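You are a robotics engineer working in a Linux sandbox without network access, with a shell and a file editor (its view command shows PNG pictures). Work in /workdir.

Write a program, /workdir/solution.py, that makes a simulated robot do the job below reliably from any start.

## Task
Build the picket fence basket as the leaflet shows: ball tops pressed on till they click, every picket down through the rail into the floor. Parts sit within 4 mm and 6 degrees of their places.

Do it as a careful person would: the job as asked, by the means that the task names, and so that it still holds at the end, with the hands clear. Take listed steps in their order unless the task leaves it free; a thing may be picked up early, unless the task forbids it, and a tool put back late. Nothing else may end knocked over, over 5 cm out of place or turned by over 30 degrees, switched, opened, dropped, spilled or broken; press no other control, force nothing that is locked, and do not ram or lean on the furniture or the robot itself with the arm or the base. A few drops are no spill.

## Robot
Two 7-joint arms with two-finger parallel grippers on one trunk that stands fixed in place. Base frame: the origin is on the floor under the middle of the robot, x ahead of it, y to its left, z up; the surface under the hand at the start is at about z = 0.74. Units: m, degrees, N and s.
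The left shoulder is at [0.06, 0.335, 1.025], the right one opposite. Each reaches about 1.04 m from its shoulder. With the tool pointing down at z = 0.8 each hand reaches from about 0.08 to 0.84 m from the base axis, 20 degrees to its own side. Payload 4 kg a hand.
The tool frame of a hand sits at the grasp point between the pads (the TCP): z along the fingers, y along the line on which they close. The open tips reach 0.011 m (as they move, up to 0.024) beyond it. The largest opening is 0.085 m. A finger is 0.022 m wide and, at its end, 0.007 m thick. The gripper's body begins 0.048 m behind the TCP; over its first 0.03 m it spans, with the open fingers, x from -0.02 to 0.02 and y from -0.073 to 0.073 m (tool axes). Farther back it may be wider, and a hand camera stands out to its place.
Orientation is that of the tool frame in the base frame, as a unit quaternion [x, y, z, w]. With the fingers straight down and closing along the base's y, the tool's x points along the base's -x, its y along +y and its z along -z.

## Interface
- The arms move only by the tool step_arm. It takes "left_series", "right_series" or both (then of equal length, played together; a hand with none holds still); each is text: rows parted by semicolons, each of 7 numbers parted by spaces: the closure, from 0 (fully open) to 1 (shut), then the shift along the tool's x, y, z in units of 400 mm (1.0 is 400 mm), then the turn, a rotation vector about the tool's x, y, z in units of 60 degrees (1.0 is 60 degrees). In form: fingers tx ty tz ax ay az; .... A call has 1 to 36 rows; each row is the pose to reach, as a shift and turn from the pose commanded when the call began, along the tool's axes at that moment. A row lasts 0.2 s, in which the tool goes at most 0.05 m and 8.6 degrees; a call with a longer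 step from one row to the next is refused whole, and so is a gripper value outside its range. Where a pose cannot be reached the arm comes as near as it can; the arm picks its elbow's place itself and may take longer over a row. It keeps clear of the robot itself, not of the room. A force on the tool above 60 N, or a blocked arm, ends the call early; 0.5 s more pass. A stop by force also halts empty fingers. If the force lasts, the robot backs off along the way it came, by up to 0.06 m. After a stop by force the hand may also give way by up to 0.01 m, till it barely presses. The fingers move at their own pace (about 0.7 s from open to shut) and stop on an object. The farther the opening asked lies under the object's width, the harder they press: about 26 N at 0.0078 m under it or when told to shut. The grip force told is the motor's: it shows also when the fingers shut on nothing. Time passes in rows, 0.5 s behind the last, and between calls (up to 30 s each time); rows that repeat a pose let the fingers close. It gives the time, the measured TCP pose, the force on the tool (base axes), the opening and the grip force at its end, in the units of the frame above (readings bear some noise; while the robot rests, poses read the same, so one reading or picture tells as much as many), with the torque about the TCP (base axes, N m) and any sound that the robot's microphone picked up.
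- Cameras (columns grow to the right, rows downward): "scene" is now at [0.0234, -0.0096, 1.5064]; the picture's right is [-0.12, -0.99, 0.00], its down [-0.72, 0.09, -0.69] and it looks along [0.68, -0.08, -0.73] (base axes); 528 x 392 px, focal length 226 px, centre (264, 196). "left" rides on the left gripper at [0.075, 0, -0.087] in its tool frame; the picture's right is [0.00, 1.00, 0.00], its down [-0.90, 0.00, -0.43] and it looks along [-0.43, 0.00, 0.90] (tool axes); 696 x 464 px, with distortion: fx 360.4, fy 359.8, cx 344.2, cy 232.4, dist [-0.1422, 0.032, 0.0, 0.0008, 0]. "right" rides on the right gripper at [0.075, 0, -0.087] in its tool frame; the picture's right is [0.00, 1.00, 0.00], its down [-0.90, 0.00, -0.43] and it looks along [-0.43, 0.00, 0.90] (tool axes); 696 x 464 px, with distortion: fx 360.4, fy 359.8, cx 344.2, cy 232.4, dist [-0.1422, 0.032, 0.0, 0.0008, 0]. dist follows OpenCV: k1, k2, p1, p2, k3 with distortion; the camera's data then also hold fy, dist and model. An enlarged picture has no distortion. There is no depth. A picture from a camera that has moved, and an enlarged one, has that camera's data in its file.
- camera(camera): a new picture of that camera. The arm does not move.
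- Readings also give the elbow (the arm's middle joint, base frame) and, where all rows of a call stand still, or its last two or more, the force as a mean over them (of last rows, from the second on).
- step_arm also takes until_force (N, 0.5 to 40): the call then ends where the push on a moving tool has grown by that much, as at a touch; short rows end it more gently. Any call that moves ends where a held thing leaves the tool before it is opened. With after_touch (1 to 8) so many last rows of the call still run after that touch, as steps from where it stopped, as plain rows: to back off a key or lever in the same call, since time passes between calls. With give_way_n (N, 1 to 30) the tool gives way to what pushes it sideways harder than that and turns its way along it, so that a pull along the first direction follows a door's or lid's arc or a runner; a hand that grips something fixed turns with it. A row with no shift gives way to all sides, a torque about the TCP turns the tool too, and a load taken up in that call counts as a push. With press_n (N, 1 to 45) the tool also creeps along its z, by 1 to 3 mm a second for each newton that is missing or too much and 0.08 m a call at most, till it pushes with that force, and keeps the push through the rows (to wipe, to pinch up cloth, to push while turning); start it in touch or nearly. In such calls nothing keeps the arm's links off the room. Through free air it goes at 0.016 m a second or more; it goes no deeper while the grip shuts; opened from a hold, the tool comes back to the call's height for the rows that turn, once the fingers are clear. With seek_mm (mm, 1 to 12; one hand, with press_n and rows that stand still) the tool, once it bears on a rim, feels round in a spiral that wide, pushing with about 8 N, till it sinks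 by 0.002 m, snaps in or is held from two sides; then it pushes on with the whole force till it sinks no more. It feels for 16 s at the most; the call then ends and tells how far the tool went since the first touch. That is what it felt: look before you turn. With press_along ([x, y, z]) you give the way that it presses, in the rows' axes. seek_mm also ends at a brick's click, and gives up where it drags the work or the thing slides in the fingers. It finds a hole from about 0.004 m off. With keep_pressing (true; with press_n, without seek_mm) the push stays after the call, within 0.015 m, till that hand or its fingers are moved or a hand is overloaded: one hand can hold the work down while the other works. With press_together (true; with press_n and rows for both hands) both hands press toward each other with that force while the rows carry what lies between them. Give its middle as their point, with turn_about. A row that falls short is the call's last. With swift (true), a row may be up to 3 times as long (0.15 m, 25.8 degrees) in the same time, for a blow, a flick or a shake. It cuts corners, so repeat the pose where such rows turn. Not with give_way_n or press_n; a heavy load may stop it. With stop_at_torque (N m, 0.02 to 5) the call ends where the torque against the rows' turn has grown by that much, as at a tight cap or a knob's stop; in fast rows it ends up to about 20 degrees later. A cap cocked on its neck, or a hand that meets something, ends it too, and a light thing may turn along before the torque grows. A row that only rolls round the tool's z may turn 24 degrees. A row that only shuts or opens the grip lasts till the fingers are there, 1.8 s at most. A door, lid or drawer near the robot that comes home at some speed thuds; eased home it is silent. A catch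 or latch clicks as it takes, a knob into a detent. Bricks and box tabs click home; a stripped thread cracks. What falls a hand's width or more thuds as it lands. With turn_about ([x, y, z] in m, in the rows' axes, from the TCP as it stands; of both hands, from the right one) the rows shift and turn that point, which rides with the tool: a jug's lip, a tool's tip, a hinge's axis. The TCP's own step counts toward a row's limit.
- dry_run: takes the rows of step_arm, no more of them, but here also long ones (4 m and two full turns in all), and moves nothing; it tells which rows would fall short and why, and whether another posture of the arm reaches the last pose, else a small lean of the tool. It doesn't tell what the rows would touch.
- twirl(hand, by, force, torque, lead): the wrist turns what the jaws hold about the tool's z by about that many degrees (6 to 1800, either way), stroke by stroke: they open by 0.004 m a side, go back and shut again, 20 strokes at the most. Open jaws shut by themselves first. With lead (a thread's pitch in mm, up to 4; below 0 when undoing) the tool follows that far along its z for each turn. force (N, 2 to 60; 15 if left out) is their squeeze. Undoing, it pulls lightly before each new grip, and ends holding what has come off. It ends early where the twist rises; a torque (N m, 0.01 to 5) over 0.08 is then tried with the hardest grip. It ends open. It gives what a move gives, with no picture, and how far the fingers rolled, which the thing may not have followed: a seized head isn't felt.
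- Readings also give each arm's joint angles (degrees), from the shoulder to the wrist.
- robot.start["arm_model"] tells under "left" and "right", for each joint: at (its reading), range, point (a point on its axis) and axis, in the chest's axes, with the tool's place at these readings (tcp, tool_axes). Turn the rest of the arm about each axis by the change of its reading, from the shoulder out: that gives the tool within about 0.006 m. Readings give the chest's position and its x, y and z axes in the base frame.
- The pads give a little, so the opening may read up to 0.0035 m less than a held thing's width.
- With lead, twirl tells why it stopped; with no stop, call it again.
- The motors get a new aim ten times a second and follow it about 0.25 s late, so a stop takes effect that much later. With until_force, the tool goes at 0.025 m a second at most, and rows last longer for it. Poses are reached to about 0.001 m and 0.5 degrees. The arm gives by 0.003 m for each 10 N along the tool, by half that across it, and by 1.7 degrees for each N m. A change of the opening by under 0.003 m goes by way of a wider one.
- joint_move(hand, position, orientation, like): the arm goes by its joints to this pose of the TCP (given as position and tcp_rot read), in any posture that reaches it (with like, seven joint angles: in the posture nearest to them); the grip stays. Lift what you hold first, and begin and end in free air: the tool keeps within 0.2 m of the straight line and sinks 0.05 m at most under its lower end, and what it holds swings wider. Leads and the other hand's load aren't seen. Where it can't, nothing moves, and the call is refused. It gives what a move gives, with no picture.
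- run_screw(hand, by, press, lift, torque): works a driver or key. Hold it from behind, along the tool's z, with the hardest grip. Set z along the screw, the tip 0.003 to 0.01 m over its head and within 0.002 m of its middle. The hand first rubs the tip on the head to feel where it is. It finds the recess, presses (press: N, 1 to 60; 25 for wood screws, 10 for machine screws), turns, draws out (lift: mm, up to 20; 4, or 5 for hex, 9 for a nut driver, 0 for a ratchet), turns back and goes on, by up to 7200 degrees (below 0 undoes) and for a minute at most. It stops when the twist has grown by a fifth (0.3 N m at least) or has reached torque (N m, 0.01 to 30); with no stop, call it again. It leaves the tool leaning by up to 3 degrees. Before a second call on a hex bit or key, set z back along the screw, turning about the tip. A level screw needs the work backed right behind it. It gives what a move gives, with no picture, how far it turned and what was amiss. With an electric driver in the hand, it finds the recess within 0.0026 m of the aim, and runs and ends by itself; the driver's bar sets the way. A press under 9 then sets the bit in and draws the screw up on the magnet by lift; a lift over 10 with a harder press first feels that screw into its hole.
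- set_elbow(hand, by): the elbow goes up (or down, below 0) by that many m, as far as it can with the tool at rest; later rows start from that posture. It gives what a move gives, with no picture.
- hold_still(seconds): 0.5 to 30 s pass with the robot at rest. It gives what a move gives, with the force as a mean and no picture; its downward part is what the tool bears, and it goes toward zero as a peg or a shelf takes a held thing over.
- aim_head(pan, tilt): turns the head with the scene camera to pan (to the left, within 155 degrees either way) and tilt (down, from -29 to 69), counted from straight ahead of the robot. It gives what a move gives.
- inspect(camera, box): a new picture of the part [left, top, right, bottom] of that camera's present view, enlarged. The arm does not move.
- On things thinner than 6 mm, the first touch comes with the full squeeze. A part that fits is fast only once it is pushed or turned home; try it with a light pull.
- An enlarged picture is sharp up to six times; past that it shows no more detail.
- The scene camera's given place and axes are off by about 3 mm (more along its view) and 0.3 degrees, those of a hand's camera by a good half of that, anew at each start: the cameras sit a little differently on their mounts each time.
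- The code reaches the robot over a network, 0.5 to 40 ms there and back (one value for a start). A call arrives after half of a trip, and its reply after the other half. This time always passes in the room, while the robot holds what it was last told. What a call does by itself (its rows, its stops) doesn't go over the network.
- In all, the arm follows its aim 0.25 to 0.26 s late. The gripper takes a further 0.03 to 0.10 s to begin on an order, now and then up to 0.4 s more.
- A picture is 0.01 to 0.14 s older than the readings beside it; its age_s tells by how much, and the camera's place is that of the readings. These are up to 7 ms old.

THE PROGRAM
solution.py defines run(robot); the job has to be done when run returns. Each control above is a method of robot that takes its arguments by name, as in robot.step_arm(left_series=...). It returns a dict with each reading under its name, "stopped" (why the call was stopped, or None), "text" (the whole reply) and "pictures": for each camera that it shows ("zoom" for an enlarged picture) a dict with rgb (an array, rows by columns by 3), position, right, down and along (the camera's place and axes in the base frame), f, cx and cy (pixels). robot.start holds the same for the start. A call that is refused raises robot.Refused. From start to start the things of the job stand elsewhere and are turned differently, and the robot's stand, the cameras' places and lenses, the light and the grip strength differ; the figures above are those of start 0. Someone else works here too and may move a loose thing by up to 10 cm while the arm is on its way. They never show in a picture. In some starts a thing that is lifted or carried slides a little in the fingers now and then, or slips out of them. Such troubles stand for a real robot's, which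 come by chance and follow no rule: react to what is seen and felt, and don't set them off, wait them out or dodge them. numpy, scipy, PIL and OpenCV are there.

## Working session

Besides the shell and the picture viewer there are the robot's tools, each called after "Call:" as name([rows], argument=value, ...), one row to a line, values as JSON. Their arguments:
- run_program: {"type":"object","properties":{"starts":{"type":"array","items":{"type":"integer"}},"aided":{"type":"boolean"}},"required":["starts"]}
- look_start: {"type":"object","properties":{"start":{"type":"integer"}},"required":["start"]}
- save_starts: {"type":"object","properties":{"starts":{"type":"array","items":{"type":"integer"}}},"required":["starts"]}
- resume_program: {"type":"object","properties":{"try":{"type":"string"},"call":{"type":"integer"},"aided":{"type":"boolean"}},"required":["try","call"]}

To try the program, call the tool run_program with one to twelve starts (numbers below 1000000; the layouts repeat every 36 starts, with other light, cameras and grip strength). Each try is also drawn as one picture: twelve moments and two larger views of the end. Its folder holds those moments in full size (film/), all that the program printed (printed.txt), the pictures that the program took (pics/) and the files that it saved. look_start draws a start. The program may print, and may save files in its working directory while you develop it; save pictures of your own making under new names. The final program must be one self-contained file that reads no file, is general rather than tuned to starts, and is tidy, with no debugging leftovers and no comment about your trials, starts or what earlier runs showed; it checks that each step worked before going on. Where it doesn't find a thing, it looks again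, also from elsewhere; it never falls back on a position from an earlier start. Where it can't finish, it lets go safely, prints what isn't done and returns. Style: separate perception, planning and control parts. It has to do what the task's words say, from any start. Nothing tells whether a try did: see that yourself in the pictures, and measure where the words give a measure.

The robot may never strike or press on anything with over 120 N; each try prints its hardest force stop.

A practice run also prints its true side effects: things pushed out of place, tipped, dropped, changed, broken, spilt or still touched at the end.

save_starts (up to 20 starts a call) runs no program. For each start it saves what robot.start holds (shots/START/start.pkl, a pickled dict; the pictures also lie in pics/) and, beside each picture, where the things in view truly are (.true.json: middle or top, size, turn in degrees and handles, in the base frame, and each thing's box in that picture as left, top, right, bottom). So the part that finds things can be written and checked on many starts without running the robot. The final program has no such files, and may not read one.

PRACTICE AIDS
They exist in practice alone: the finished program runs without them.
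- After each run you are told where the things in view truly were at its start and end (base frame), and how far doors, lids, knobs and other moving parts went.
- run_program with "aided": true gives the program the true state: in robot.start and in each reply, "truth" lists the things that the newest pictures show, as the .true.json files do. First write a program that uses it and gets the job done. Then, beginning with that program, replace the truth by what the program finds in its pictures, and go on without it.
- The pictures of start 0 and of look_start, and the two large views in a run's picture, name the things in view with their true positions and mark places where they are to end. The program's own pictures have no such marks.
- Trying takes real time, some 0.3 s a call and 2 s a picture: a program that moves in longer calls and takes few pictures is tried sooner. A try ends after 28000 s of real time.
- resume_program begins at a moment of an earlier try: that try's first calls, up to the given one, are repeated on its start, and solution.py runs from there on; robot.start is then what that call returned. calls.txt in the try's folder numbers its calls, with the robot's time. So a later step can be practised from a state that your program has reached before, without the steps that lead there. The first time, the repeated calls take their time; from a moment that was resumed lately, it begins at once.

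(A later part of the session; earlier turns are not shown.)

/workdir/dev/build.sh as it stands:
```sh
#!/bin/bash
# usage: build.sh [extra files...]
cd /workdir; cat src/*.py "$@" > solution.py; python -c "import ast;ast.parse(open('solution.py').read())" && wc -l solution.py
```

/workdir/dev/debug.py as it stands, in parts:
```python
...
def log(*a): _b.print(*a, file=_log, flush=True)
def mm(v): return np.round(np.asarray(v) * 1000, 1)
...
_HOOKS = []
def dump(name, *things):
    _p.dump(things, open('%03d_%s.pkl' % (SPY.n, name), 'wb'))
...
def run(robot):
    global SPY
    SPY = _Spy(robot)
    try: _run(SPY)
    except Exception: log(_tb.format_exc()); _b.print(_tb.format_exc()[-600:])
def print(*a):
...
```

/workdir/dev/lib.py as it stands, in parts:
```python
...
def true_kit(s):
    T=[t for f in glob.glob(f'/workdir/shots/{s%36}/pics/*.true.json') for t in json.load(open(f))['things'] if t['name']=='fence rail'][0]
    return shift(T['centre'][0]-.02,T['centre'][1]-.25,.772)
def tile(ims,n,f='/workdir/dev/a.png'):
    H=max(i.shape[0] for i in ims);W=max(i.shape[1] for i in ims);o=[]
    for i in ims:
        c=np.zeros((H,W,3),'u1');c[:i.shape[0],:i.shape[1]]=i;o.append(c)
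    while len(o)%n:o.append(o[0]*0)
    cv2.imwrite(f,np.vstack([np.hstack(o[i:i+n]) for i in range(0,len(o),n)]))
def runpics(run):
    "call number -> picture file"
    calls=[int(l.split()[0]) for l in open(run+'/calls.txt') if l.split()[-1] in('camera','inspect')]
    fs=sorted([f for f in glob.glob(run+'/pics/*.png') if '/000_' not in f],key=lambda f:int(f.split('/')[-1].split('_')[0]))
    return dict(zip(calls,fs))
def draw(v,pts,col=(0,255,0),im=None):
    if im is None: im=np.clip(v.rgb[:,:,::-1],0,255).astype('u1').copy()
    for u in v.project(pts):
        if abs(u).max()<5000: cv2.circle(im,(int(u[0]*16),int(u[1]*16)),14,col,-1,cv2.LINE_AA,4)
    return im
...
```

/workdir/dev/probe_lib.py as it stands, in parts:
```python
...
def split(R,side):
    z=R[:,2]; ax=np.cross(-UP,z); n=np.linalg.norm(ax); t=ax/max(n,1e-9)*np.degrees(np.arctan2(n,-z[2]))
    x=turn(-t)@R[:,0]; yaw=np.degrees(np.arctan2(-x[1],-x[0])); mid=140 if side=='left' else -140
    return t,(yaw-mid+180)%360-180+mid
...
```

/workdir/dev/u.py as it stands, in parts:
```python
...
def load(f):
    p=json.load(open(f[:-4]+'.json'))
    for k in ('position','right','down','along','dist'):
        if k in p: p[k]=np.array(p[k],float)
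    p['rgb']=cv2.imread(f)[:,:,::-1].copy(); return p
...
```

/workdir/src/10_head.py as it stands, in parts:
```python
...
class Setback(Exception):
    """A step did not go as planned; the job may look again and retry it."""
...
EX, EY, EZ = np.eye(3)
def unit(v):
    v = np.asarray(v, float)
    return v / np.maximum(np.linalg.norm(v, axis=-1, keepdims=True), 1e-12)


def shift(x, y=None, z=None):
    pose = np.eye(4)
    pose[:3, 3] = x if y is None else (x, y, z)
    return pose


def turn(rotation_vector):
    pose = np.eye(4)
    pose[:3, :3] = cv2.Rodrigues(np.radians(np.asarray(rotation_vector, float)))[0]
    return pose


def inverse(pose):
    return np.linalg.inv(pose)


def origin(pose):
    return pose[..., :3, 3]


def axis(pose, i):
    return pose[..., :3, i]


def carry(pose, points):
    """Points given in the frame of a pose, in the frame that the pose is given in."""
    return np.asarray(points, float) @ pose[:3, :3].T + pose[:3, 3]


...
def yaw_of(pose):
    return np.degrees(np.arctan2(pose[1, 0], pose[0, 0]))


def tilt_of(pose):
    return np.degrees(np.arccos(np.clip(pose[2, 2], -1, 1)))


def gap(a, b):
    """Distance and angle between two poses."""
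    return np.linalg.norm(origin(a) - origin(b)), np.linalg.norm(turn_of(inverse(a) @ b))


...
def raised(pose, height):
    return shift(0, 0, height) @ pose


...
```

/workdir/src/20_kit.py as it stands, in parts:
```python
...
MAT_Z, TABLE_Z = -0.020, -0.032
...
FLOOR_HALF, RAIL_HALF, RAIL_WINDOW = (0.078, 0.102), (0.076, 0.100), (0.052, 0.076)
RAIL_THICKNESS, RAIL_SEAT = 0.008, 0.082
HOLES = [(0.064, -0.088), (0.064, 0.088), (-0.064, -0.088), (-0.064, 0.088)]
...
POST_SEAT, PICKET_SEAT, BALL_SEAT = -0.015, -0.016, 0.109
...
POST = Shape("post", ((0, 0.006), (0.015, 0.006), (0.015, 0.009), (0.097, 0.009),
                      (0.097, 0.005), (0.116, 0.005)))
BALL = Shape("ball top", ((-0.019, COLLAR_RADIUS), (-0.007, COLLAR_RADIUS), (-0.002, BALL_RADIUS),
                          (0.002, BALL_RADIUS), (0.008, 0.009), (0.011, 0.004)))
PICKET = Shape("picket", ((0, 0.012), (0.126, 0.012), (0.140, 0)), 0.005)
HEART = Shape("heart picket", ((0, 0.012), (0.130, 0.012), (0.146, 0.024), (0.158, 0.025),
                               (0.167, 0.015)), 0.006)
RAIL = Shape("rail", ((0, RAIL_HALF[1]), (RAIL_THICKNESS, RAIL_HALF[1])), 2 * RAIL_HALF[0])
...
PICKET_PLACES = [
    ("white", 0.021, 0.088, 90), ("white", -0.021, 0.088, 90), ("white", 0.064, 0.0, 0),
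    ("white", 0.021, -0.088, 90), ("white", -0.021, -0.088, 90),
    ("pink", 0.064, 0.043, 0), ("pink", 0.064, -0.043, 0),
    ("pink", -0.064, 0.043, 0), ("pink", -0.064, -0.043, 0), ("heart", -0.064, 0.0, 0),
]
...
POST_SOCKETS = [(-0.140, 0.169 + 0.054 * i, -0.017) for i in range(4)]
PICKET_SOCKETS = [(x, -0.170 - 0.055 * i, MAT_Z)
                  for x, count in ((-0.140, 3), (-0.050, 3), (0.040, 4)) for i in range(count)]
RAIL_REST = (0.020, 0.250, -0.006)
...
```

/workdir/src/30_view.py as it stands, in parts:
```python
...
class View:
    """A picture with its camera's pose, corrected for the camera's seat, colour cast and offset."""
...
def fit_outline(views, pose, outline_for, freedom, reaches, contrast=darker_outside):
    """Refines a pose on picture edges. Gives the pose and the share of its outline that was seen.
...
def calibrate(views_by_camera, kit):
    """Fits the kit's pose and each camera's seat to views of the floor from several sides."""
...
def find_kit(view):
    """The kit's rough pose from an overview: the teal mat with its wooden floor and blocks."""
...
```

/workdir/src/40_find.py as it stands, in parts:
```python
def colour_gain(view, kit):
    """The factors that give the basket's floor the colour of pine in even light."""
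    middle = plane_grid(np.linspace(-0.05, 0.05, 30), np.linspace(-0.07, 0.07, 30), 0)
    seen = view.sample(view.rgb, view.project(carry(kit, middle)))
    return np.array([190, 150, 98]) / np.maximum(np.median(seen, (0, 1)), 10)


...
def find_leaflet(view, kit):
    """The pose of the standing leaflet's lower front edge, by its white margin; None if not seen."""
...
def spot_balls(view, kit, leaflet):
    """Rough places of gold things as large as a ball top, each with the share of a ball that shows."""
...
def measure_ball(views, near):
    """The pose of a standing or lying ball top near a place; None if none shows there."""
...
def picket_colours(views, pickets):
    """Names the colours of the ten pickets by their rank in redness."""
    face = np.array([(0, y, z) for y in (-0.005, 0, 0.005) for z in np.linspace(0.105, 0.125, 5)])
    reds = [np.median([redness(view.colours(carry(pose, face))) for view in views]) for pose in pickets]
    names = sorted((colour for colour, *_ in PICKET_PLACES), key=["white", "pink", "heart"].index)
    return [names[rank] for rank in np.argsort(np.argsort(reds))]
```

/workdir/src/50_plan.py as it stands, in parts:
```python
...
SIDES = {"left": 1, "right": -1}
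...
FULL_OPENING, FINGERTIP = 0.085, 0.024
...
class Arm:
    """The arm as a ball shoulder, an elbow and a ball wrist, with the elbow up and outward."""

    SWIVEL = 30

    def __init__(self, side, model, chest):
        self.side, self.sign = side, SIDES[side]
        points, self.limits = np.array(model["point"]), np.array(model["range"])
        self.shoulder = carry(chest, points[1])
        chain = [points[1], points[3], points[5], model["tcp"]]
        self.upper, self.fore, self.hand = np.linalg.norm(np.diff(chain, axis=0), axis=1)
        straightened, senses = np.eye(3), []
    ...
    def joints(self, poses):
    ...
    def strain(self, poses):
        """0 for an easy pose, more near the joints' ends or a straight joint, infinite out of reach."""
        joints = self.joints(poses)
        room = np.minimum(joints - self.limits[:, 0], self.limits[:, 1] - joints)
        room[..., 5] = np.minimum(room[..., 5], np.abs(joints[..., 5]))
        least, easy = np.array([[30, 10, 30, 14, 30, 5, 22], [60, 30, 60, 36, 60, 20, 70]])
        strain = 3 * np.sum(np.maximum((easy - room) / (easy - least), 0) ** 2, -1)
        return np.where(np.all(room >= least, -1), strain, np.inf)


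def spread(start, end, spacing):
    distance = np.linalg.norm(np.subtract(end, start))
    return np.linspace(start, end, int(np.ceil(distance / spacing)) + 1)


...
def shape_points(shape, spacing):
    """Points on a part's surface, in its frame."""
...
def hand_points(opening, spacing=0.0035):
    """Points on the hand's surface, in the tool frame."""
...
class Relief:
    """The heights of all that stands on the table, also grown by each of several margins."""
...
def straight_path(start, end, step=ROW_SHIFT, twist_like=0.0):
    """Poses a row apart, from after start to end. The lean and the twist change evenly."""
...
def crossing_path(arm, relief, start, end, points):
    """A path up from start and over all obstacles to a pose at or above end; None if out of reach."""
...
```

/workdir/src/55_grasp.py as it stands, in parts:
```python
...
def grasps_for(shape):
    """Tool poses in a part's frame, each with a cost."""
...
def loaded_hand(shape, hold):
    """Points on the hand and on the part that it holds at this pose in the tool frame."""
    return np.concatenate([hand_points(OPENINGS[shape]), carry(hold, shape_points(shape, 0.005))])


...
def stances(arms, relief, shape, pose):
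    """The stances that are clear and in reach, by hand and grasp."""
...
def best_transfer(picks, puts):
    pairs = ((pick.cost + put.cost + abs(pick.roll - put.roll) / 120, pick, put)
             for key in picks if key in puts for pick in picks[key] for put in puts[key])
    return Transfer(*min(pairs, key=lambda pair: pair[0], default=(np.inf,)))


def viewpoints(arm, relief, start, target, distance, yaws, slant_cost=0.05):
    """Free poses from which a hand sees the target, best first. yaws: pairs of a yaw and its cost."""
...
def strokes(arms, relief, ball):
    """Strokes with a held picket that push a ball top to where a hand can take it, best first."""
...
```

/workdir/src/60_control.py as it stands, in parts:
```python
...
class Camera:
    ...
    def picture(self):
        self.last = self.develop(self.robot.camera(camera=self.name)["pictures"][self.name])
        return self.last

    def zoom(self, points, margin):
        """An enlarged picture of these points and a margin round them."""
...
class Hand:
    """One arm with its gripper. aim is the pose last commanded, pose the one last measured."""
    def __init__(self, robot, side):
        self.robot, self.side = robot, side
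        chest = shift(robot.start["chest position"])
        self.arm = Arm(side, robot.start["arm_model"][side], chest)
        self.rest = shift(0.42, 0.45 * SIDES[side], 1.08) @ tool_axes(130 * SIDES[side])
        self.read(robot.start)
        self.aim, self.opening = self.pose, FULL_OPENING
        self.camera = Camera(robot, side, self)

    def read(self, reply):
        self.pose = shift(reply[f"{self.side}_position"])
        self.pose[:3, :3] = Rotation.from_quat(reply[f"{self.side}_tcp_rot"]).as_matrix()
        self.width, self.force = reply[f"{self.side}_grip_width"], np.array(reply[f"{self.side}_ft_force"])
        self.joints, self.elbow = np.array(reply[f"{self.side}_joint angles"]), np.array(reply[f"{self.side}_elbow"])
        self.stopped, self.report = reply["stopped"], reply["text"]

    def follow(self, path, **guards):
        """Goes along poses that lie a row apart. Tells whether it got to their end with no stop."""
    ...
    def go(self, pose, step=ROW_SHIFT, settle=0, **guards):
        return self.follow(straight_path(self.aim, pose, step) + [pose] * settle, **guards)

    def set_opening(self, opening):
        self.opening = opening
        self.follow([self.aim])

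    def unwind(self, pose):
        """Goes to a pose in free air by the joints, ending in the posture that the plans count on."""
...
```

```bash
cd /workdir && python - <<'E'
s=open('src/50_plan.py').read()
a=s.index('        joints = self.joints(poses)\n        room'); b=s.index('def spread')
s=s[:a]+'''        joints = self.joints(poses)
        bend, wrist, roll = (np.abs(joints[..., i]) for i in (3, 5, 6))
        room = np.stack([bend, self.limits[3, 1] - bend, wrist, self.limits[5, 1] - wrist,
                         self.limits[6, 1] - roll], -1)
        least, easy = np.array([[16, 4, 12, 6, 25], [40, 14, 25, 20, 75]])
        strain = 3 * np.sum(np.maximum((easy - room) / (easy - least), 0) ** 2, -1)
        return np.where(np.all(room >= least, -1), strain, np.inf)


'''+s[b:]
s=s.replace("SWIVEL = 30","SWIVEL = 38")
open('src/50_plan.py','w').write(s)
E
cat > src/70_job.py <<'E'
# ----------------------------------------------------------------------------------------------
# The job
# ----------------------------------------------------------------------------------------------

@dataclass(eq=False)
class Part:
    shape: Shape
    pose: np.ndarray
    colour: str = ""
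    place: "Place" = None


@dataclass(eq=False)
class Place:
    """Where a part goes, in the kit's frame. mouths: the heights over it at which it must find a hole."""
    shape: Shape
    pose: np.ndarray
    mouths: tuple
    colour: str = ""

    def __str__(self):
        x, y, _ = origin(self.pose) * 1000
        return f"{self.colour} {self.shape.name} at ({x:.0f}, {y:.0f}) mm of the floor".strip()


def leaflet_places():
    return ([Place(POST, shift(x, y, POST_SEAT), (-POST_SEAT,)) for x, y in HOLES]
            + [Place(RAIL, shift(0, 0, RAIL_SEAT), (POST_SEAT + POST.top - RAIL_SEAT,))]
            + [Place(BALL, shift(x, y, BALL_SEAT), (POST_SEAT + POST.top - BALL_SEAT - BALL.foot,)) for x, y in HOLES]
            + [Place(HEART if colour == "red" else PICKET, shift(x, y, PICKET_SEAT) @ turn(angle * EZ),
                     (RAIL_SEAT + RAIL_THICKNESS - PICKET_SEAT, -PICKET_SEAT), colour)
               for colour, x, y, angle in PICKET_PLACES])


WIDTHS = {POST: 0.018, BALL: 0.024, PICKET: 0.005, HEART: 0.006, RAIL: 0.024}


class Job:
    def __init__(self, robot):
        self.robot = robot
        self.hands = {side: Hand(robot, side) for side in SIDES}
        self.arms = [hand.arm for hand in self.hands.values()]
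        self.head = Camera(robot, "scene")
        self.kit = self.leaflet = self.busy = None
        self.parts = []

    def relief(self, *without):
        return Relief(self.kit, self.leaflet, [(part.shape, part.pose) for part in self.parts if part not in without])

    def loose(self, shape, colour=""):
        return [part for part in self.parts if part.shape is shape and part.colour == colour and not part.place]

    def travel(self, hand, pose, relief=None):
        if self.busy not in (None, hand):
            self.park()
        self.busy = hand
        relief = relief or self.relief(hand.part)
        points = loaded_hand(hand.part.shape, hand.hold) if hand.part else hand_points(max(hand.opening, round(hand.width, 2)))
        path = crossing_path(hand.arm, relief, hand.aim, pose, points)
        if path is None:
            raise Setback("no path")
        if not hand.follow(path + path[-1:] * 2):
            raise Setback("the arm was stopped on its way")

    def park(self):
        hand = self.busy
        if hand:
            self.travel(hand, hand.rest)
            if np.abs(hand.joints - hand.arm.joints(hand.rest)).max() > 15:
                hand.unwind(hand.rest)
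        self.busy = None

    def look(self, hand, target, distance, yaws, slant_cost=0.05):
        relief = self.relief()
        poses = viewpoints(hand.arm, relief, hand.aim, target, distance, yaws, slant_cost)
        if not poses:
            raise Setback("no viewpoint")
        hand.opening = FULL_OPENING
        self.travel(hand, poses[0], relief)

    def survey(self):
        for hand in self.hands.values():
            hand.go(raised(hand.aim, max(1.05 - origin(hand.aim)[2], 0)))
            hand.unwind(hand.rest)
        self.robot.aim_head(pan=0, tilt=55)
        view = self.head.picture()
        self.kit = find_kit(view)
        self.head.gain = colour_gain(view, self.kit)
        self.leaflet = find_leaflet(view, self.kit)
        self.parts = [Part(HEART, self.kit @ shift(socket)) for socket in PICKET_SOCKETS + POST_SOCKETS]
        views = {"scene": [self.head.zoom(carry(self.kit, [(x, y, 0) for x, y in HOLES]), 0.03)]}
        for side, hand in self.hands.items():
            views[side] = []
            for yaw in (180, 110, 40):
                self.look(hand, origin(self.kit), 0.29,
                          [(SIDES[side] * (yaw + off), abs(off) / 10) for off in range(-30, 31, 15)])
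                view = hand.camera.picture()
                if not views[side]:
                    self.kit, _ = fit_outline([view], self.kit, floor_outline, [0.02, 0.02, 0, 0, 0, 3],
                                              (0.016, 0.008, 0.004, 0.002))
                    hand.camera.gain = colour_gain(view, self.kit)
                views[side].append(view)
        self.kit, seats, used = calibrate(views, self.kit)
        for camera in (self.head, *(hand.camera for hand in self.hands.values())):
            camera.seat = seats[camera.name]
        log("kit", mm(origin(self.kit)), yaw_of(self.kit), used)
        self.park()
        self.leaflet = find_leaflet(self.head.picture(), self.kit)
        sockets = [self.kit @ shift(socket) for socket in PICKET_SOCKETS]
        colours = picket_colours([self.head.zoom(origin(np.array(sockets)) + 0.1 * EZ, 0.05)], sockets)
        log(colours)
        self.parts = ([Part(POST, self.kit @ shift(socket)) for socket in POST_SOCKETS]
                      + [Part(RAIL, self.kit @ shift(RAIL_REST))]
                      + [Part(HEART if colour == "red" else PICKET, pose, colour) for pose, colour in zip(sockets, colours)])
        self.find_balls()

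    def nearest_hand(self, point):
        lean = 0.06 * SIDES[self.busy.side] if self.busy else 0
        return self.hands["left" if point[1] + lean > 0 else "right"]

    def search_views(self):
        self.park()
        yield [self.head.zoom(carry(self.kit, [(x, y + dy, 0) for x in (-0.3, 0.25) for dy in (-0.3, 0.3)]), 0)
               for y in (-0.25, 0.25)]
        for x, y in ((-0.005, -0.25), (-0.095, -0.25), (0.09, -0.25), (-0.08, 0.26), (0.08, 0), (0.08, 0.3), (-0.15, 0)):
            target = carry(self.kit, (x, y, MAT_Z))
            hand = self.nearest_hand(target)
            self.look(hand, target, 0.35, [(yaw_of(self.kit) + yaw, 0 if yaw % 180 == 90 else 3) for yaw in range(0, 360, 45)], 0)
            yield [hand.camera.picture()]

    def find_balls(self):
        for views in self.search_views():
            spots = [spot for view in views for spot in spot_balls(view, self.kit, self.leaflet)]
            for place, share in sorted(spots, key=lambda spot: (spot[1] < 0.5, -spot[0][1])):
                balls = [part for part in self.parts if part.shape is BALL]
                if len(balls) < 4 and all(np.linalg.norm(origin(ball.pose) - place) > 0.028 for ball in balls):
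                    pose = self.examine_ball(place)
                    log("spot", mm(place), share, None if pose is None else (mm(carry(inverse(self.kit), origin(pose))), tilt_of(pose)))
                    if pose is not None and all(gap(ball.pose, pose)[0] > 0.015 for ball in balls):
                        self.parts.append(Part(BALL, pose))
            if sum(part.shape is BALL for part in self.parts) == 4:
                return
        raise Setback("not all ball tops found")

    def examine_ball(self, place):
        hand = self.nearest_hand(place)
        self.look(hand, place, 0.28, [(yaw, 0) for yaw in range(0, 360, 30)], 0.2)
        views = [hand.camera.zoom(place, 0.035)]
        pose = measure_ball(views, place)
        if pose is None:
            return None
        self.travel(hand, shift(0.06 * np.sign(hand.arm.shoulder[1] - place[1]) * axis(self.kit, 1)) @ hand.aim)
        views.append(hand.camera.zoom(origin(pose), 0.035))
        return measure_ball(views, origin(pose))

    def pick(self, part, stance):
        hand = self.hands[stance.side]
        hand.opening = OPENINGS[part.shape]
        self.travel(hand, raised(stance.tool, 0.05))
        dump("over", self.state(hand, part), hand.camera.picture() and None)
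        tool = stance.tool
        if part.shape is BALL:
            seen = measure_ball([hand.camera.zoom(origin(part.pose), 0.035)], origin(part.pose))
            log("ball again", None if seen is None else (mm(origin(seen) - origin(part.pose)), tilt_of(seen)))
        if not hand.go(tool, 0.005, settle=1, until_force=6):
            hand.go(raised(hand.aim, 0.03), 0.01)
            raise Setback("the hand met something on its way down")
        hand.set_opening(0)
        if not -0.004 < hand.width - WIDTHS[part.shape] < 0.002:
            hand.set_opening(OPENINGS[part.shape])
            raise Setback("the grip missed")
        hand.part, hand.hold = part, inverse(stance.grasp)
        hand.hold[[0, 2], 3] += origin(inverse(hand.pose) @ tool)[[0, 2]]
        if not hand.go(raised(tool, 0.03), 0.01):
            raise Setback("stopped lifting")
        return hand

    def state(self, hand, part):
        return dict(kit=self.kit, side=hand.side, pose=hand.pose, hold=hand.hold, shape=part.shape.name, part=part.pose,
                    truth=SPY.truth, width=hand.width, parts=[(p.shape.name, p.pose, p.colour) for p in self.parts],
                    cams={c.name: (c.seat, c.gain, c.offset) for c in (self.head, hand.camera)})

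    def put(self, hand, pose, mouths):
        part = hand.part
        tool = pose @ inverse(hand.hold)
        over = raised(tool, mouths[0] + 0.012)
        self.travel(hand, over)
        if not hand.go(over, 0.01, settle=1):
            raise Setback("stopped over the place")
        points = carry(hand.pose @ hand.hold, shape_points(part.shape, 0.005))
        dump("held", self.state(hand, part), hand.camera.zoom(points, 0.01) and None, self.head.zoom(points, 0.01) and None)
        path = []
        for mouth in mouths:
            path += straight_path(path[-1] if path else over, raised(tool, mouth + 0.004), 0.005)
            path += straight_path(path[-1], raised(tool, max(mouth - 0.006, 0)), 0.002)
        path += straight_path(path[-1], raised(tool, -0.008), 0.002)
        hand.follow(path, until_force=16 if part.shape is BALL and mouths[0] else 6)
        short = origin(hand.pose)[2] - origin(tool)[2]
        log("PUT", part.shape.name, "short", mm(origin(hand.pose) - origin(tool)), "snap" in hand.report)
        if short > 0.004:
            raise RuntimeError("blocked")
        self.release(hand, pose)

    def release(self, hand, pose):
        part = hand.part
        hand.set_opening(OPENINGS[part.shape])
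        part.pose, hand.part = pose, None
        hand.go(raised(hand.aim, 0.05), 0.015, settle=1)
        dump("left", self.state(hand, part), hand.camera.picture() and None)

    def choose(self, parts, poses):
        options = []
        for part in parts:
            relief = self.relief(part)
            picks = stances(self.arms, relief, part.shape, part.pose)
            for pose in poses:
                puts = stances(self.arms, relief, part.shape, pose)
                for side in SIDES:
                    transfer = best_transfer({key: picks[key] for key in picks if key[0] == side}, puts)
                    change = 0 if self.busy is self.hands[side] else 1
                    across = max(-SIDES[side] * carry(inverse(self.kit), origin(part.pose))[1], 0) / 0.1
                    options.append((transfer.cost + change + across, part, transfer))
        cost, part, transfer = min(options, key=lambda option: option[0])
        log("choose", part.shape.name, part.colour, mm(origin(part.pose)), "%.1f" % transfer.cost)
        return part, transfer

    def spare_spots(self):
        spots = [self.kit @ shift(-0.15, y, MAT_Z - BALL.foot) for y in (-0.035, 0.035, 0.0, -0.07, 0.07)]
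        return sorted(spots, key=lambda spot: -min(0.06, *(gap(spot, ball.pose)[0] for ball in self.loose(BALL))))[:2]

    def push_out(self, ball):
        relief = self.relief(ball)
        picks = {picket: stances(self.arms, self.relief(picket), PICKET, picket.pose)
                 for picket in self.parts if picket.shape is PICKET and not picket.place}
        options = [(stroke.cost + pick.cost + abs(pick.roll - roll) / 120, stroke, picket, pick)
                   for stroke in strokes(self.arms, relief, ball.pose)[:30]
                   for roll in [self.hands[stroke.side].arm.joints(stroke.start @ grasps_for(PICKET)[stroke.number][0])[6]]
                   for picket in picks for pick in picks[picket].get((stroke.side, stroke.number), ())]
        if not options:
            raise Setback("no stroke")
        _, stroke, picket, pick = min(options, key=lambda option: option[0])
        log("stroke", stroke.cost, mm(origin(stroke.end) - origin(stroke.start)))
        hand = self.pick(picket, pick)
        start, end = (pose @ inverse(hand.hold) for pose in (stroke.start, stroke.end))
        self.travel(hand, start)
        hand.go(raised(start, 0.05), 0.015)
        if hand.go(start, 0.005, until_force=3):
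            hand.go(end, 0.005, until_force=3)
            ball.pose = shift(origin(hand.aim) - origin(start) - 0.01 * unit(origin(end) - origin(start))) @ ball.pose
            hand.go(shift(-0.008 * unit(origin(end) - origin(start))) @ hand.aim, 0.005)
        self.put(hand, pick.pose, (0.023,))
        pose = self.examine_ball(origin(ball.pose))
        log("pushed", mm(origin(pose) - origin(ball.pose)), tilt_of(pose))
        ball.pose = pose

    def gather_balls(self):
        built = [(place.shape, self.kit @ place.pose) for place in leaflet_places() if place.shape in (POST, RAIL, BALL)]
        for ball in self.loose(BALL):
            others = [(part.shape, part.pose) for part in self.parts if part is not ball and part.shape not in (POST, RAIL)]
            later = Relief(self.kit, self.leaflet, built + others)
            cost = min((stance.cost for found in stances(self.arms, later, BALL, ball.pose).values() for stance in found), default=np.inf)
            by_rail = np.linalg.norm(carry(inverse(self.loose(RAIL)[0].pose), origin(ball.pose)) - (-RAIL_HALF[0], 0, 0)) < 0.06
            log("gather", mm(origin(ball.pose)), cost, by_rail)
            if cost > 5 or by_rail or tilt_of(ball.pose) > 20:
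                self.stage_ball(ball)

    def stage_ball(self, ball):
        for _ in range(3):
            _, transfer = self.choose([ball], self.spare_spots())
            if transfer.cost < 20:
                break
            self.push_out(ball)
        self.put(self.pick(ball, transfer.pick), transfer.put.pose, (0,))

    def build(self):
        self.survey()
        self.gather_balls()
        for place in leaflet_places():
            log("=====", place)
            part, transfer = self.choose(self.loose(place.shape, place.colour), [self.kit @ place.pose])
            if place.shape is BALL and transfer.cost > 20:
                self.stage_ball(part)
                part, transfer = self.choose([part], [self.kit @ place.pose])
            self.put(self.pick(part, transfer.pick), transfer.put.pose, place.mouths)
            part.place = place
        self.park()
        self.head.zoom(carry(self.kit, [(x, y, 0.05) for x, y in HOLES]), 0.07)


def run(robot):
    Job(robot).build()
E
sed -i 's/("heart", -0.064/("red", -0.064/' src/20_kit.py; sed -i 's/"pink", "heart"\]/"pink", "red"]/' src/40_find.py
sed -i 's/^        self.camera = Camera(robot, side, self)/        self.part = self.hold = None\n&/' src/60_control.py
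cat >> dev/debug.py <<'E'
_init = Job.__init__
def _job_init(self, robot):
    global JOB
    JOB = self; _init(self, robot)
Job.__init__ = _job_init
def _track(side, r):
    hand = JOB.hands[side]
    if hand.part and r.get('truth'):
        pose = shift(r[side + '_position']); pose[:3, :3] = Rotation.from_quat(r[side + '_tcp_rot']).as_matrix()
        s = hand.part.shape; c = carry(pose @ hand.hold, (s.foot + s.top) / 2 * EZ)
        t = min(r['truth'], key=lambda t: np.linalg.norm(t['centre'] - c) + (0 if s.name.split()[-1] in t['name'] else 1))
        log('        TRUE', t['name'], np.round(pose[:3, :3].T @ (t['centre'] - c) * 1000, 1), 'tilt', t['tilt'], 'yaw', t['yaw'])
_HOOKS.append(_track)
E
dev/build.sh dev/debug.py
```

```text
1352 solution.py
```

Call:
run_program(starts=[0,12,20], aided=true)

```text
start 0: the program ran to its end; ended at 97 s after 48 calls; force stops 0; side effects: pf pink is still touched; picture: runs/011_start0/film.png
truly, at the start (base frame, m): fence rail middle [0.62, 0.23, 0.77], turned -90.0 degrees; fence post middle [0.46, 0.311, 0.813], turned -90.0 degrees; fence post middle [0.46, 0.257, 0.813], turned -90.0 degrees; fence post middle [0.46, 0.203, 0.813], turned -90.0 degrees; fence post middle [0.46, 0.149, 0.813], turned -90.0 degrees; fence picket middle [0.552, -0.245, 0.822], turned -90.0 degrees; heart picket middle [0.641, -0.245, 0.836], turned -90.0 degrees; fence picket middle [0.462, -0.19, 0.822], turned -90.0 degrees; fence picket middle [0.552, -0.19, 0.822], turned -90.0 degrees; fence picket middle [0.642, -0.19, 0.822], turned -90.0 degrees; fence picket middle [0.642, -0.355, 0.822], turned -90.0 degrees; fence picket middle [0.462, -0.3, 0.822], turned -90.0 degrees; fence picket middle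 [0.552, -0.3, 0.822], turned -90.0 degrees; fence picket middle [0.642, -0.3, 0.822], turned -90.0 degrees; fence picket middle [0.462, -0.245, 0.822], turned -90.0 degrees; ball top middle [0.59, -0.226, 0.767], turned 97.0 degrees
truly, at the end (base frame, m): fence rail middle [0.62, 0.23, 0.77], turned -90.0 degrees; fence post middle [0.46, 0.311, 0.813], turned -90.0 degrees; fence post middle [0.46, 0.257, 0.813], turned -90.0 degrees; fence post middle [0.46, 0.203, 0.813], turned -90.0 degrees; fence post middle [0.46, 0.149, 0.813], turned -90.0 degrees; fence picket middle [0.552, -0.245, 0.822], turned -90.0 degrees; heart picket middle [0.64, -0.245, 0.836], turned -90.0 degrees; fence picket middle [0.587, -0.269, 0.867], turned 180.0 degrees; fence picket middle [0.552, -0.19, 0.822], turned -90.0 degrees; fence picket middle [0.642, -0.19, 0.822], turned -90.0 degrees; fence picket middle [0.642, -0.355, 0.822], turned -90.0 degrees; fence picket middle [0.462, -0.3, 0.822], turned -90.0 degrees; fence picket middle [0.552, -0.3, 0.822], turned -90.0 degrees; fence picket middle [0.642, -0.3, 0.822], turned -90.0 degrees; fence picket middle [0.462, -0.245, 0.822], turned -90.0 degrees; ball top middle [0.59, -0.226, 0.767], turned 97.0 degrees
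 line 1296, in run
    Job(robot).build()
    ~~~~~~~~~~~~~~~~^^
  File "solution.py", line 1282, in build
    self.gather_balls()
    ~~~~~~~~~~~~~~~~~^^
  File "solution.py", line 1270, in gather_balls
    self.stage_ball(ball)
    ~~~~~~~~~~~~~~~^^^^^^
  File "solution.py", line 1277, in stage_ball
    self.push_out(ball)
    ~~~~~~~~~~~~~^^^^^^
  File "solution.py", line 1250, in push_out
    self.travel(hand, start)
    ~~~~~~~~~~~^^^^^^^^^^^^^
  File "solution.py", line 1068, in travel
    raise Setback("the arm was stopped on its way")
<run_path>.Setback: the arm was stopped on its way

start 12: the program ran to its end; ended at 51 s after 21 calls; force stops 0; side effects: none; picture: runs/011_start12/film.png
truly, at the start (base frame, m): fence rail middle [0.57, 0.33, 0.77], turned -90.0 degrees; fence post middle [0.41, 0.411, 0.813], turned -90.0 degrees; fence post middle [0.41, 0.357, 0.813], turned -90.0 degrees; fence post middle [0.41, 0.303, 0.813], turned -90.0 degrees; fence post middle [0.41, 0.249, 0.813], turned -90.0 degrees; fence picket middle [0.502, -0.145, 0.822], turned -90.0 degrees; heart picket middle [0.591, -0.145, 0.836], turned -90.0 degrees; fence picket middle [0.412, -0.09, 0.822], turned -90.0 degrees; fence picket middle [0.502, -0.09, 0.822], turned -90.0 degrees; fence picket middle [0.592, -0.09, 0.822], turned -90.0 degrees; fence picket middle [0.592, -0.255, 0.822], turned -90.0 degrees; fence picket middle [0.412, -0.2, 0.822], turned -90.0 degrees; fence picket middle [0.502, -0.2, 0.822], turned -90.0 degrees; fence picket middle [0.592, -0.2, 0.822], turned -90.0 degrees; fence picket middle [0.412, -0.145, 0.822], turned -90.0 degrees; ball top middle [0.356, 0.243, 0.767], turned 122.0 degrees
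truly, at the end (base frame, m): fence rail middle [0.57, 0.33, 0.77], turned -90.0 degrees; fence post middle [0.41, 0.411, 0.813], turned -90.0 degrees; fence post middle [0.41, 0.357, 0.813], turned -90.0 degrees; fence post middle [0.41, 0.303, 0.813], turned -90.0 degrees; fence post middle [0.41, 0.249, 0.813], turned -90.0 degrees; fence picket middle [0.502, -0.145, 0.822], turned -90.0 degrees; heart picket middle [0.591, -0.145, 0.836], turned -90.0 degrees; fence picket middle [0.412, -0.09, 0.822], turned -90.0 degrees; fence picket middle [0.502, -0.09, 0.822], turned -90.0 degrees; fence picket middle [0.592, -0.09, 0.822], turned -90.0 degrees; fence picket middle [0.592, -0.255, 0.822], turned -90.0 degrees; fence picket middle [0.412, -0.2, 0.822], turned -90.0 degrees; fence picket middle [0.502, -0.2, 0.822], turned -90.0 degrees; fence picket middle [0.592, -0.2, 0.822], turned -90.0 degrees; fence picket middle [0.412, -0.145, 0.822], turned -90.0 degrees; ball top middle [0.356, 0.243, 0.767], turned 122.0 degrees
back (most recent call last):
  File "solution.py", line 1336, in run
    try: _run(SPY)
         ~~~~^^^^^
  File "solution.py", line 1296, in run
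    Job(robot).build()
    ~~~~~~~~~~~~~~~~^^
  File "solution.py", line 1281, in build
    self.survey()
    ~~~~~~~~~~~^^
  File "solution.py", line 1112, in survey
    self.park()
    ~~~~~~~~~^^
  File "solution.py", line 1073, in park
    self.travel(hand, hand.rest)
    ~~~~~~~~~~~^^^^^^^^^^^^^^^^^
  File "solution.py", line 1068, in travel
    raise Setback("the arm was stopped on its way")
<run_path>.Setback: the arm was stopped on its way

start 20: the program ran to its end; ended at 79 s after 42 calls; force stops 0; side effects: none; picture: runs/011_start20/film.png
truly, at the start (base frame, m): fence rail middle [0.57, 0.38, 0.77], turned -90.0 degrees; fence post middle [0.41, 0.461, 0.813], turned -90.0 degrees; fence post middle [0.41, 0.407, 0.813], turned -90.0 degrees; fence post middle [0.41, 0.353, 0.813], turned -90.0 degrees; fence post middle [0.41, 0.299, 0.813], turned -90.0 degrees; fence picket middle [0.502, -0.095, 0.822], turned -90.0 degrees; heart picket middle [0.591, -0.095, 0.836], turned -90.0 degrees; fence picket middle [0.412, -0.04, 0.822], turned -90.0 degrees; fence picket middle [0.502, -0.04, 0.822], turned -90.0 degrees; fence picket middle [0.592, -0.04, 0.822], turned -90.0 degrees; fence picket middle [0.592, -0.205, 0.822], turned -90.0 degrees; fence picket middle [0.412, -0.15, 0.822], turned -90.0 degrees; fence picket middle [0.502, -0.15, 0.822], turned -90.0 degrees; fence picket middle [0.592, -0.15, 0.822], turned -90.0 degrees; fence picket middle [0.412, -0.095, 0.822], turned -90.0 degrees; ball top middle [0.375, -0.004, 0.767], turned 86.0 degrees
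truly, at the end (base frame, m): fence rail middle [0.57, 0.38, 0.77], turned -90.0 degrees; fence post middle [0.41, 0.461, 0.813], turned -90.0 degrees; fence post middle [0.41, 0.407, 0.813], turned -90.0 degrees; fence post middle [0.41, 0.353, 0.813], turned -90.0 degrees; fence post middle [0.41, 0.299, 0.813], turned -90.0 degrees; fence picket middle [0.502, -0.095, 0.822], turned -90.0 degrees; heart picket middle [0.591, -0.095, 0.836], turned -90.0 degrees; fence picket middle [0.412, -0.04, 0.822], turned -90.0 degrees; fence picket middle [0.502, -0.04, 0.822], turned -90.0 degrees; fence picket middle [0.592, -0.04, 0.822], turned -90.0 degrees; fence picket middle [0.592, -0.205, 0.822], turned -90.0 degrees; fence picket middle [0.412, -0.15, 0.822], turned -90.0 degrees; fence picket middle [0.502, -0.15, 0.822], turned -90.0 degrees; fence picket middle [0.592, -0.15, 0.822], turned -90.0 degrees; fence picket middle [0.412, -0.095, 0.822], turned -90.0 degrees; ball top middle [0.375, -0.004, 0.767], turned 86.0 degrees
   self.find_balls()
    ~~~~~~~~~~~~~~~^^
  File "solution.py", line 1142, in find_balls
    pose = self.examine_ball(place)
  File "solution.py", line 1152, in examine_ball
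    self.look(hand, place, 0.28, [(yaw, 0) for yaw in range(0, 360, 30)], 0.2)
    ~~~~~~~~~^^^^^^^^^^^^^^^^^^^^^^^^^^^^^^^^^^^^^^^^^^^^^^^^^^^^^^^^^^^^^^^^^
  File "solution.py", line 1084, in look
    self.travel(hand, poses[0], relief)
    ~~~~~~~~~~~^^^^^^^^^^^^^^^^^^^^^^^^
  File "solution.py", line 1068, in travel
    raise Setback("the arm was stopped on its way")
<run_path>.Setback: the arm was stopped on its way
```

```bash
cd /workdir && sed -i 's/_b.print(_tb.format_exc()\[-600:\])/_b.print(_tb.format_exc()[-100:])/' dev/debug.py; sed '/^Traceback/,$d' runs/011_start0/log.txt | grep -v "camera\|inspect" | tail -32 | cut -c1-170; for s in 12 20; do sed '/^Traceback/,$d' runs/011_start$s/log.txt | tail -2 | cut -c1-200; done
```

```text
  #15 35s/46s r s16 [546.  -22.2 960.9] F [-0.5, -0.4, 0.6] w85.1 q [ 13  40 -43  77  38  67 -60]  
  #17 39s/52s r s13 [580.7 -72.  960.7] F [0.1, 0.3, 0.1] w85.1 q [ -9  51 -67  74  42  72  17]  
  #19 42s/57s r s13 [611.1 -28.9 969.1] F [0.3, 0.1, -0.7] w85.1 q [ 10  61 -69  45  55  97  88]  
kit [599.7 -19.8 772. ] 0.05095203805086531 {'scene': 1, 'left': 3, 'right': 3}
  #21 47s/65s r s17 [ 420.9 -450.5 1079.4] F [0.1, -0.6, -0.5] w85.1 q [-71  27 -80  88  27  87  40]  
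['pink', 'white', 'white', 'pink', 'pink', 'white', 'white', 'red', 'white', 'pink']
  #26 51s/73s l s12 [381.2 196.1 943.8] F [-0.4, -0.5, 0.5] w85.2 q [-44  35 -82 115  30  56  39]  
  #28 54s/78s l s5 [382.7 255.9 943.7] F [-0.4, -0.3, 0.5] w85.2 q [-55  37 -86 116  31  58  47]  
spot [381.8 141.6 764. ] 0.9678897733296647 (array([-214. ,  163.1,  -13.9]), np.float64(0.0))
  #30 57s/84s l s8 [488.9 134.4 943.9] F [-0.1, 0.0, -0.7] w85.2 q [-23  44 -70  94  35  63  38]  
  #32 60s/89s l s5 [488.3 193.2 944. ] F [0.9, -0.5, 0.1] w85.2 q [-32  44 -73  97  35  64  43]  
spot [488.3  78.4 764. ] 0.8396537073568379 (array([-114. ,   97.4,   -6. ]), np.float64(0.0))
  #34 64s/96s l s12 [ 419.7  449.4 1079.6] F [-0.7, -0.5, -0.7] w85.2 q [-70  25 -76  88  24  86  43]  
  #35 68s/99s r s12 [ 436.2 -164.5  944.6] F [0.5, 0.3, 0.4] w85.1 q [-32  40 -77 105  35  60  35]  
  #37 70s/104s r s5 [ 436.  -225.   944.1] F [0.0, -0.2, -0.8] w85.1 q [-43  41 -80 107  34  62  43]  
spot [ 437.4 -108.3  764. ] 0.8436020657269194 (array([-164.9,  -87.8,   -4.2]), np.float64(0.0))
  #39 74s/110s r s8 [ 590.6 -280.8  962.7] F [-0.2, 1.5, 1.1] w85.1 q [-34  53 -72  75  40  79  58]  
  #41 76s/115s r s5 [ 590.3 -340.4  962. ] F [-0.4, 1.1, -0.2] w85.1 q [-40  54 -73  74  40  81  64]  
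spot [ 590.1 -226.1  764. ] 0.8534713318565152 (array([ -10.1, -205.8,   -4.7]), np.float64(0.0))
gather [385.6 143.1 758.1] 4.01 False
gather [485.7  77.5 766. ] 2.6599999999999984 False
gather [ 434.9 -107.7  767.8] 0.3 False
gather [ 589.8 -225.6  767.3] inf False
choose ball top  [ 589.8 -225.6  767.3] inf
stroke 4.166666666666667 [-0.1 90.   0. ]
  #43 87s/133s r s9 [ 460.6 -190.7  936.5] F [-0.2, 1.1, -0.6] w21.8 q [-23  40 -70  99  40  70  33]  
  #45 90s/138s r s12 [ 460.  -190.3  886.5] F [0.0, 0.7, 0.8] w21.8 q [-21  44 -65 103  45  63  29] {'until_force': 6} 
  #46 91s/141s r s1 [ 460.  -190.3  886.6] F [0.2, -0.4, 0.1] w4.9 q [-21  44 -65 103  45  63  29]  
  #47 92s/143s r s4 [ 459.8 -190.7  916.7] F [0.4, -0.3, 0.1] w4.9 q [-22  42 -68 101  42  68  31]  
        TRUE fence picket [0.3 0.  0.1] tilt 0 yaw -90.0
  #48 97s/151s r s20 [ 586.8 -286.8  928.8] F [0.1, -0.1, -0.8] w4.9 q [-31  46 -51  79  20  66 -16]  
        TRUE fence picket [-0.2 -0.1 -0.3] tilt 16 yaw -180.0
kit [550.2  79.5 772.3] 0.08128253550332125 {'scene': 1, 'left': 3, 'right': 3}
  #21 51s/70s r s19 [ 455.6 -319.6 1052. ] F [1.3, -0.4, 0.2] w85.3 q [-48  34 -82  88  32  87  39]  the right upper arm leant on something, up to 35 N | stops so far: 1 | stopped in row 14 (right han
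  #41 camera {'camera': 'right'}
  #42 79s/121s r s8 [ 451.9 -162.8  945.6] F [-0.2, -0.6, -0.1] w85.4 q [-28  37 -69 102  31  60  41]  the right upper arm leant on something, up to 34 N | hardest press of base, trunk or arm so far: 
```

```bash
cd /workdir && grep -h "leant" runs/011_start{12,20}/log.txt | cut -c90-700; python - <<'E'
exec(open('dev/lib.py').read())
ims=[]
for s in (12,20):
    P=runpics(f'runs/011_start{s}'); v=View(load(P[min(P)])); kit=true_kit(s); im=None
    for y,c in ((-.65,(0,0,255)),(-.85,(255,0,0))):
        im=draw(v,carry(kit,spread((-.6,y,TABLE_Z),(.6,y,TABLE_Z),.03)),c,im)
        im=draw(v,carry(kit,spread((-.6,y,-.772),(.6,y,-.772),.05)),c,im)
    ims.append(cv2.resize(im,None,fx=1.6,fy=1.6))
tile(ims,2)
E
```

```text
  87  40]  the right upper arm leant on something, up to 23 N
0 -62]  the right upper arm leant on something, up to 25 N
 67  16]  the right upper arm leant on something, up to 28 N
98  92]  the right upper arm leant on something, up to 24 N
29  88  37]  the right upper arm leant on something, up to 30 N
 72 -71]  the right upper arm leant on something, up to 23 N
2  87  39]  the right upper arm leant on something, up to 35 N | stops so far: 1 | stopped in row 14 (right hand): the arm was blocked; the commanded pose is now the measured one
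 85  62]  the right upper arm leant on something, up to 24 N | stops so far: 1 | stopped (right hand): the arm was blocked (upper arm on something outside); the commanded pose is now the measured one
 -56]  the right upper arm leant on something, up to 9 N | stops so far: 1
67  22]  the right upper arm leant on something, up to 12 N | stops so far: 1
 98  94]  the right upper arm leant on something, up to 7 N | stops so far: 1
29  88  38]  the right upper arm leant on something, up to 10 N | stops so far: 1
74 -66]  the right upper arm leant on something, up to 7 N | stops so far: 1
 84  49]  the right upper arm leant on something, up to 73 N | hardest press of base, trunk or arm so far: 70 N | stops so far: 2 | stopped (right hand): the arm was blocked (upper arm on something outside); the commanded pose is now the measured one
 31  60  41]  the right upper arm leant on something, up to 34 N | hardest press of base, trunk or arm so far: 70 N | stops so far: 3 | stopped in row 7 (right hand): the arm was blocked (upper arm on something outside); the commanded pose is now the measured one
```

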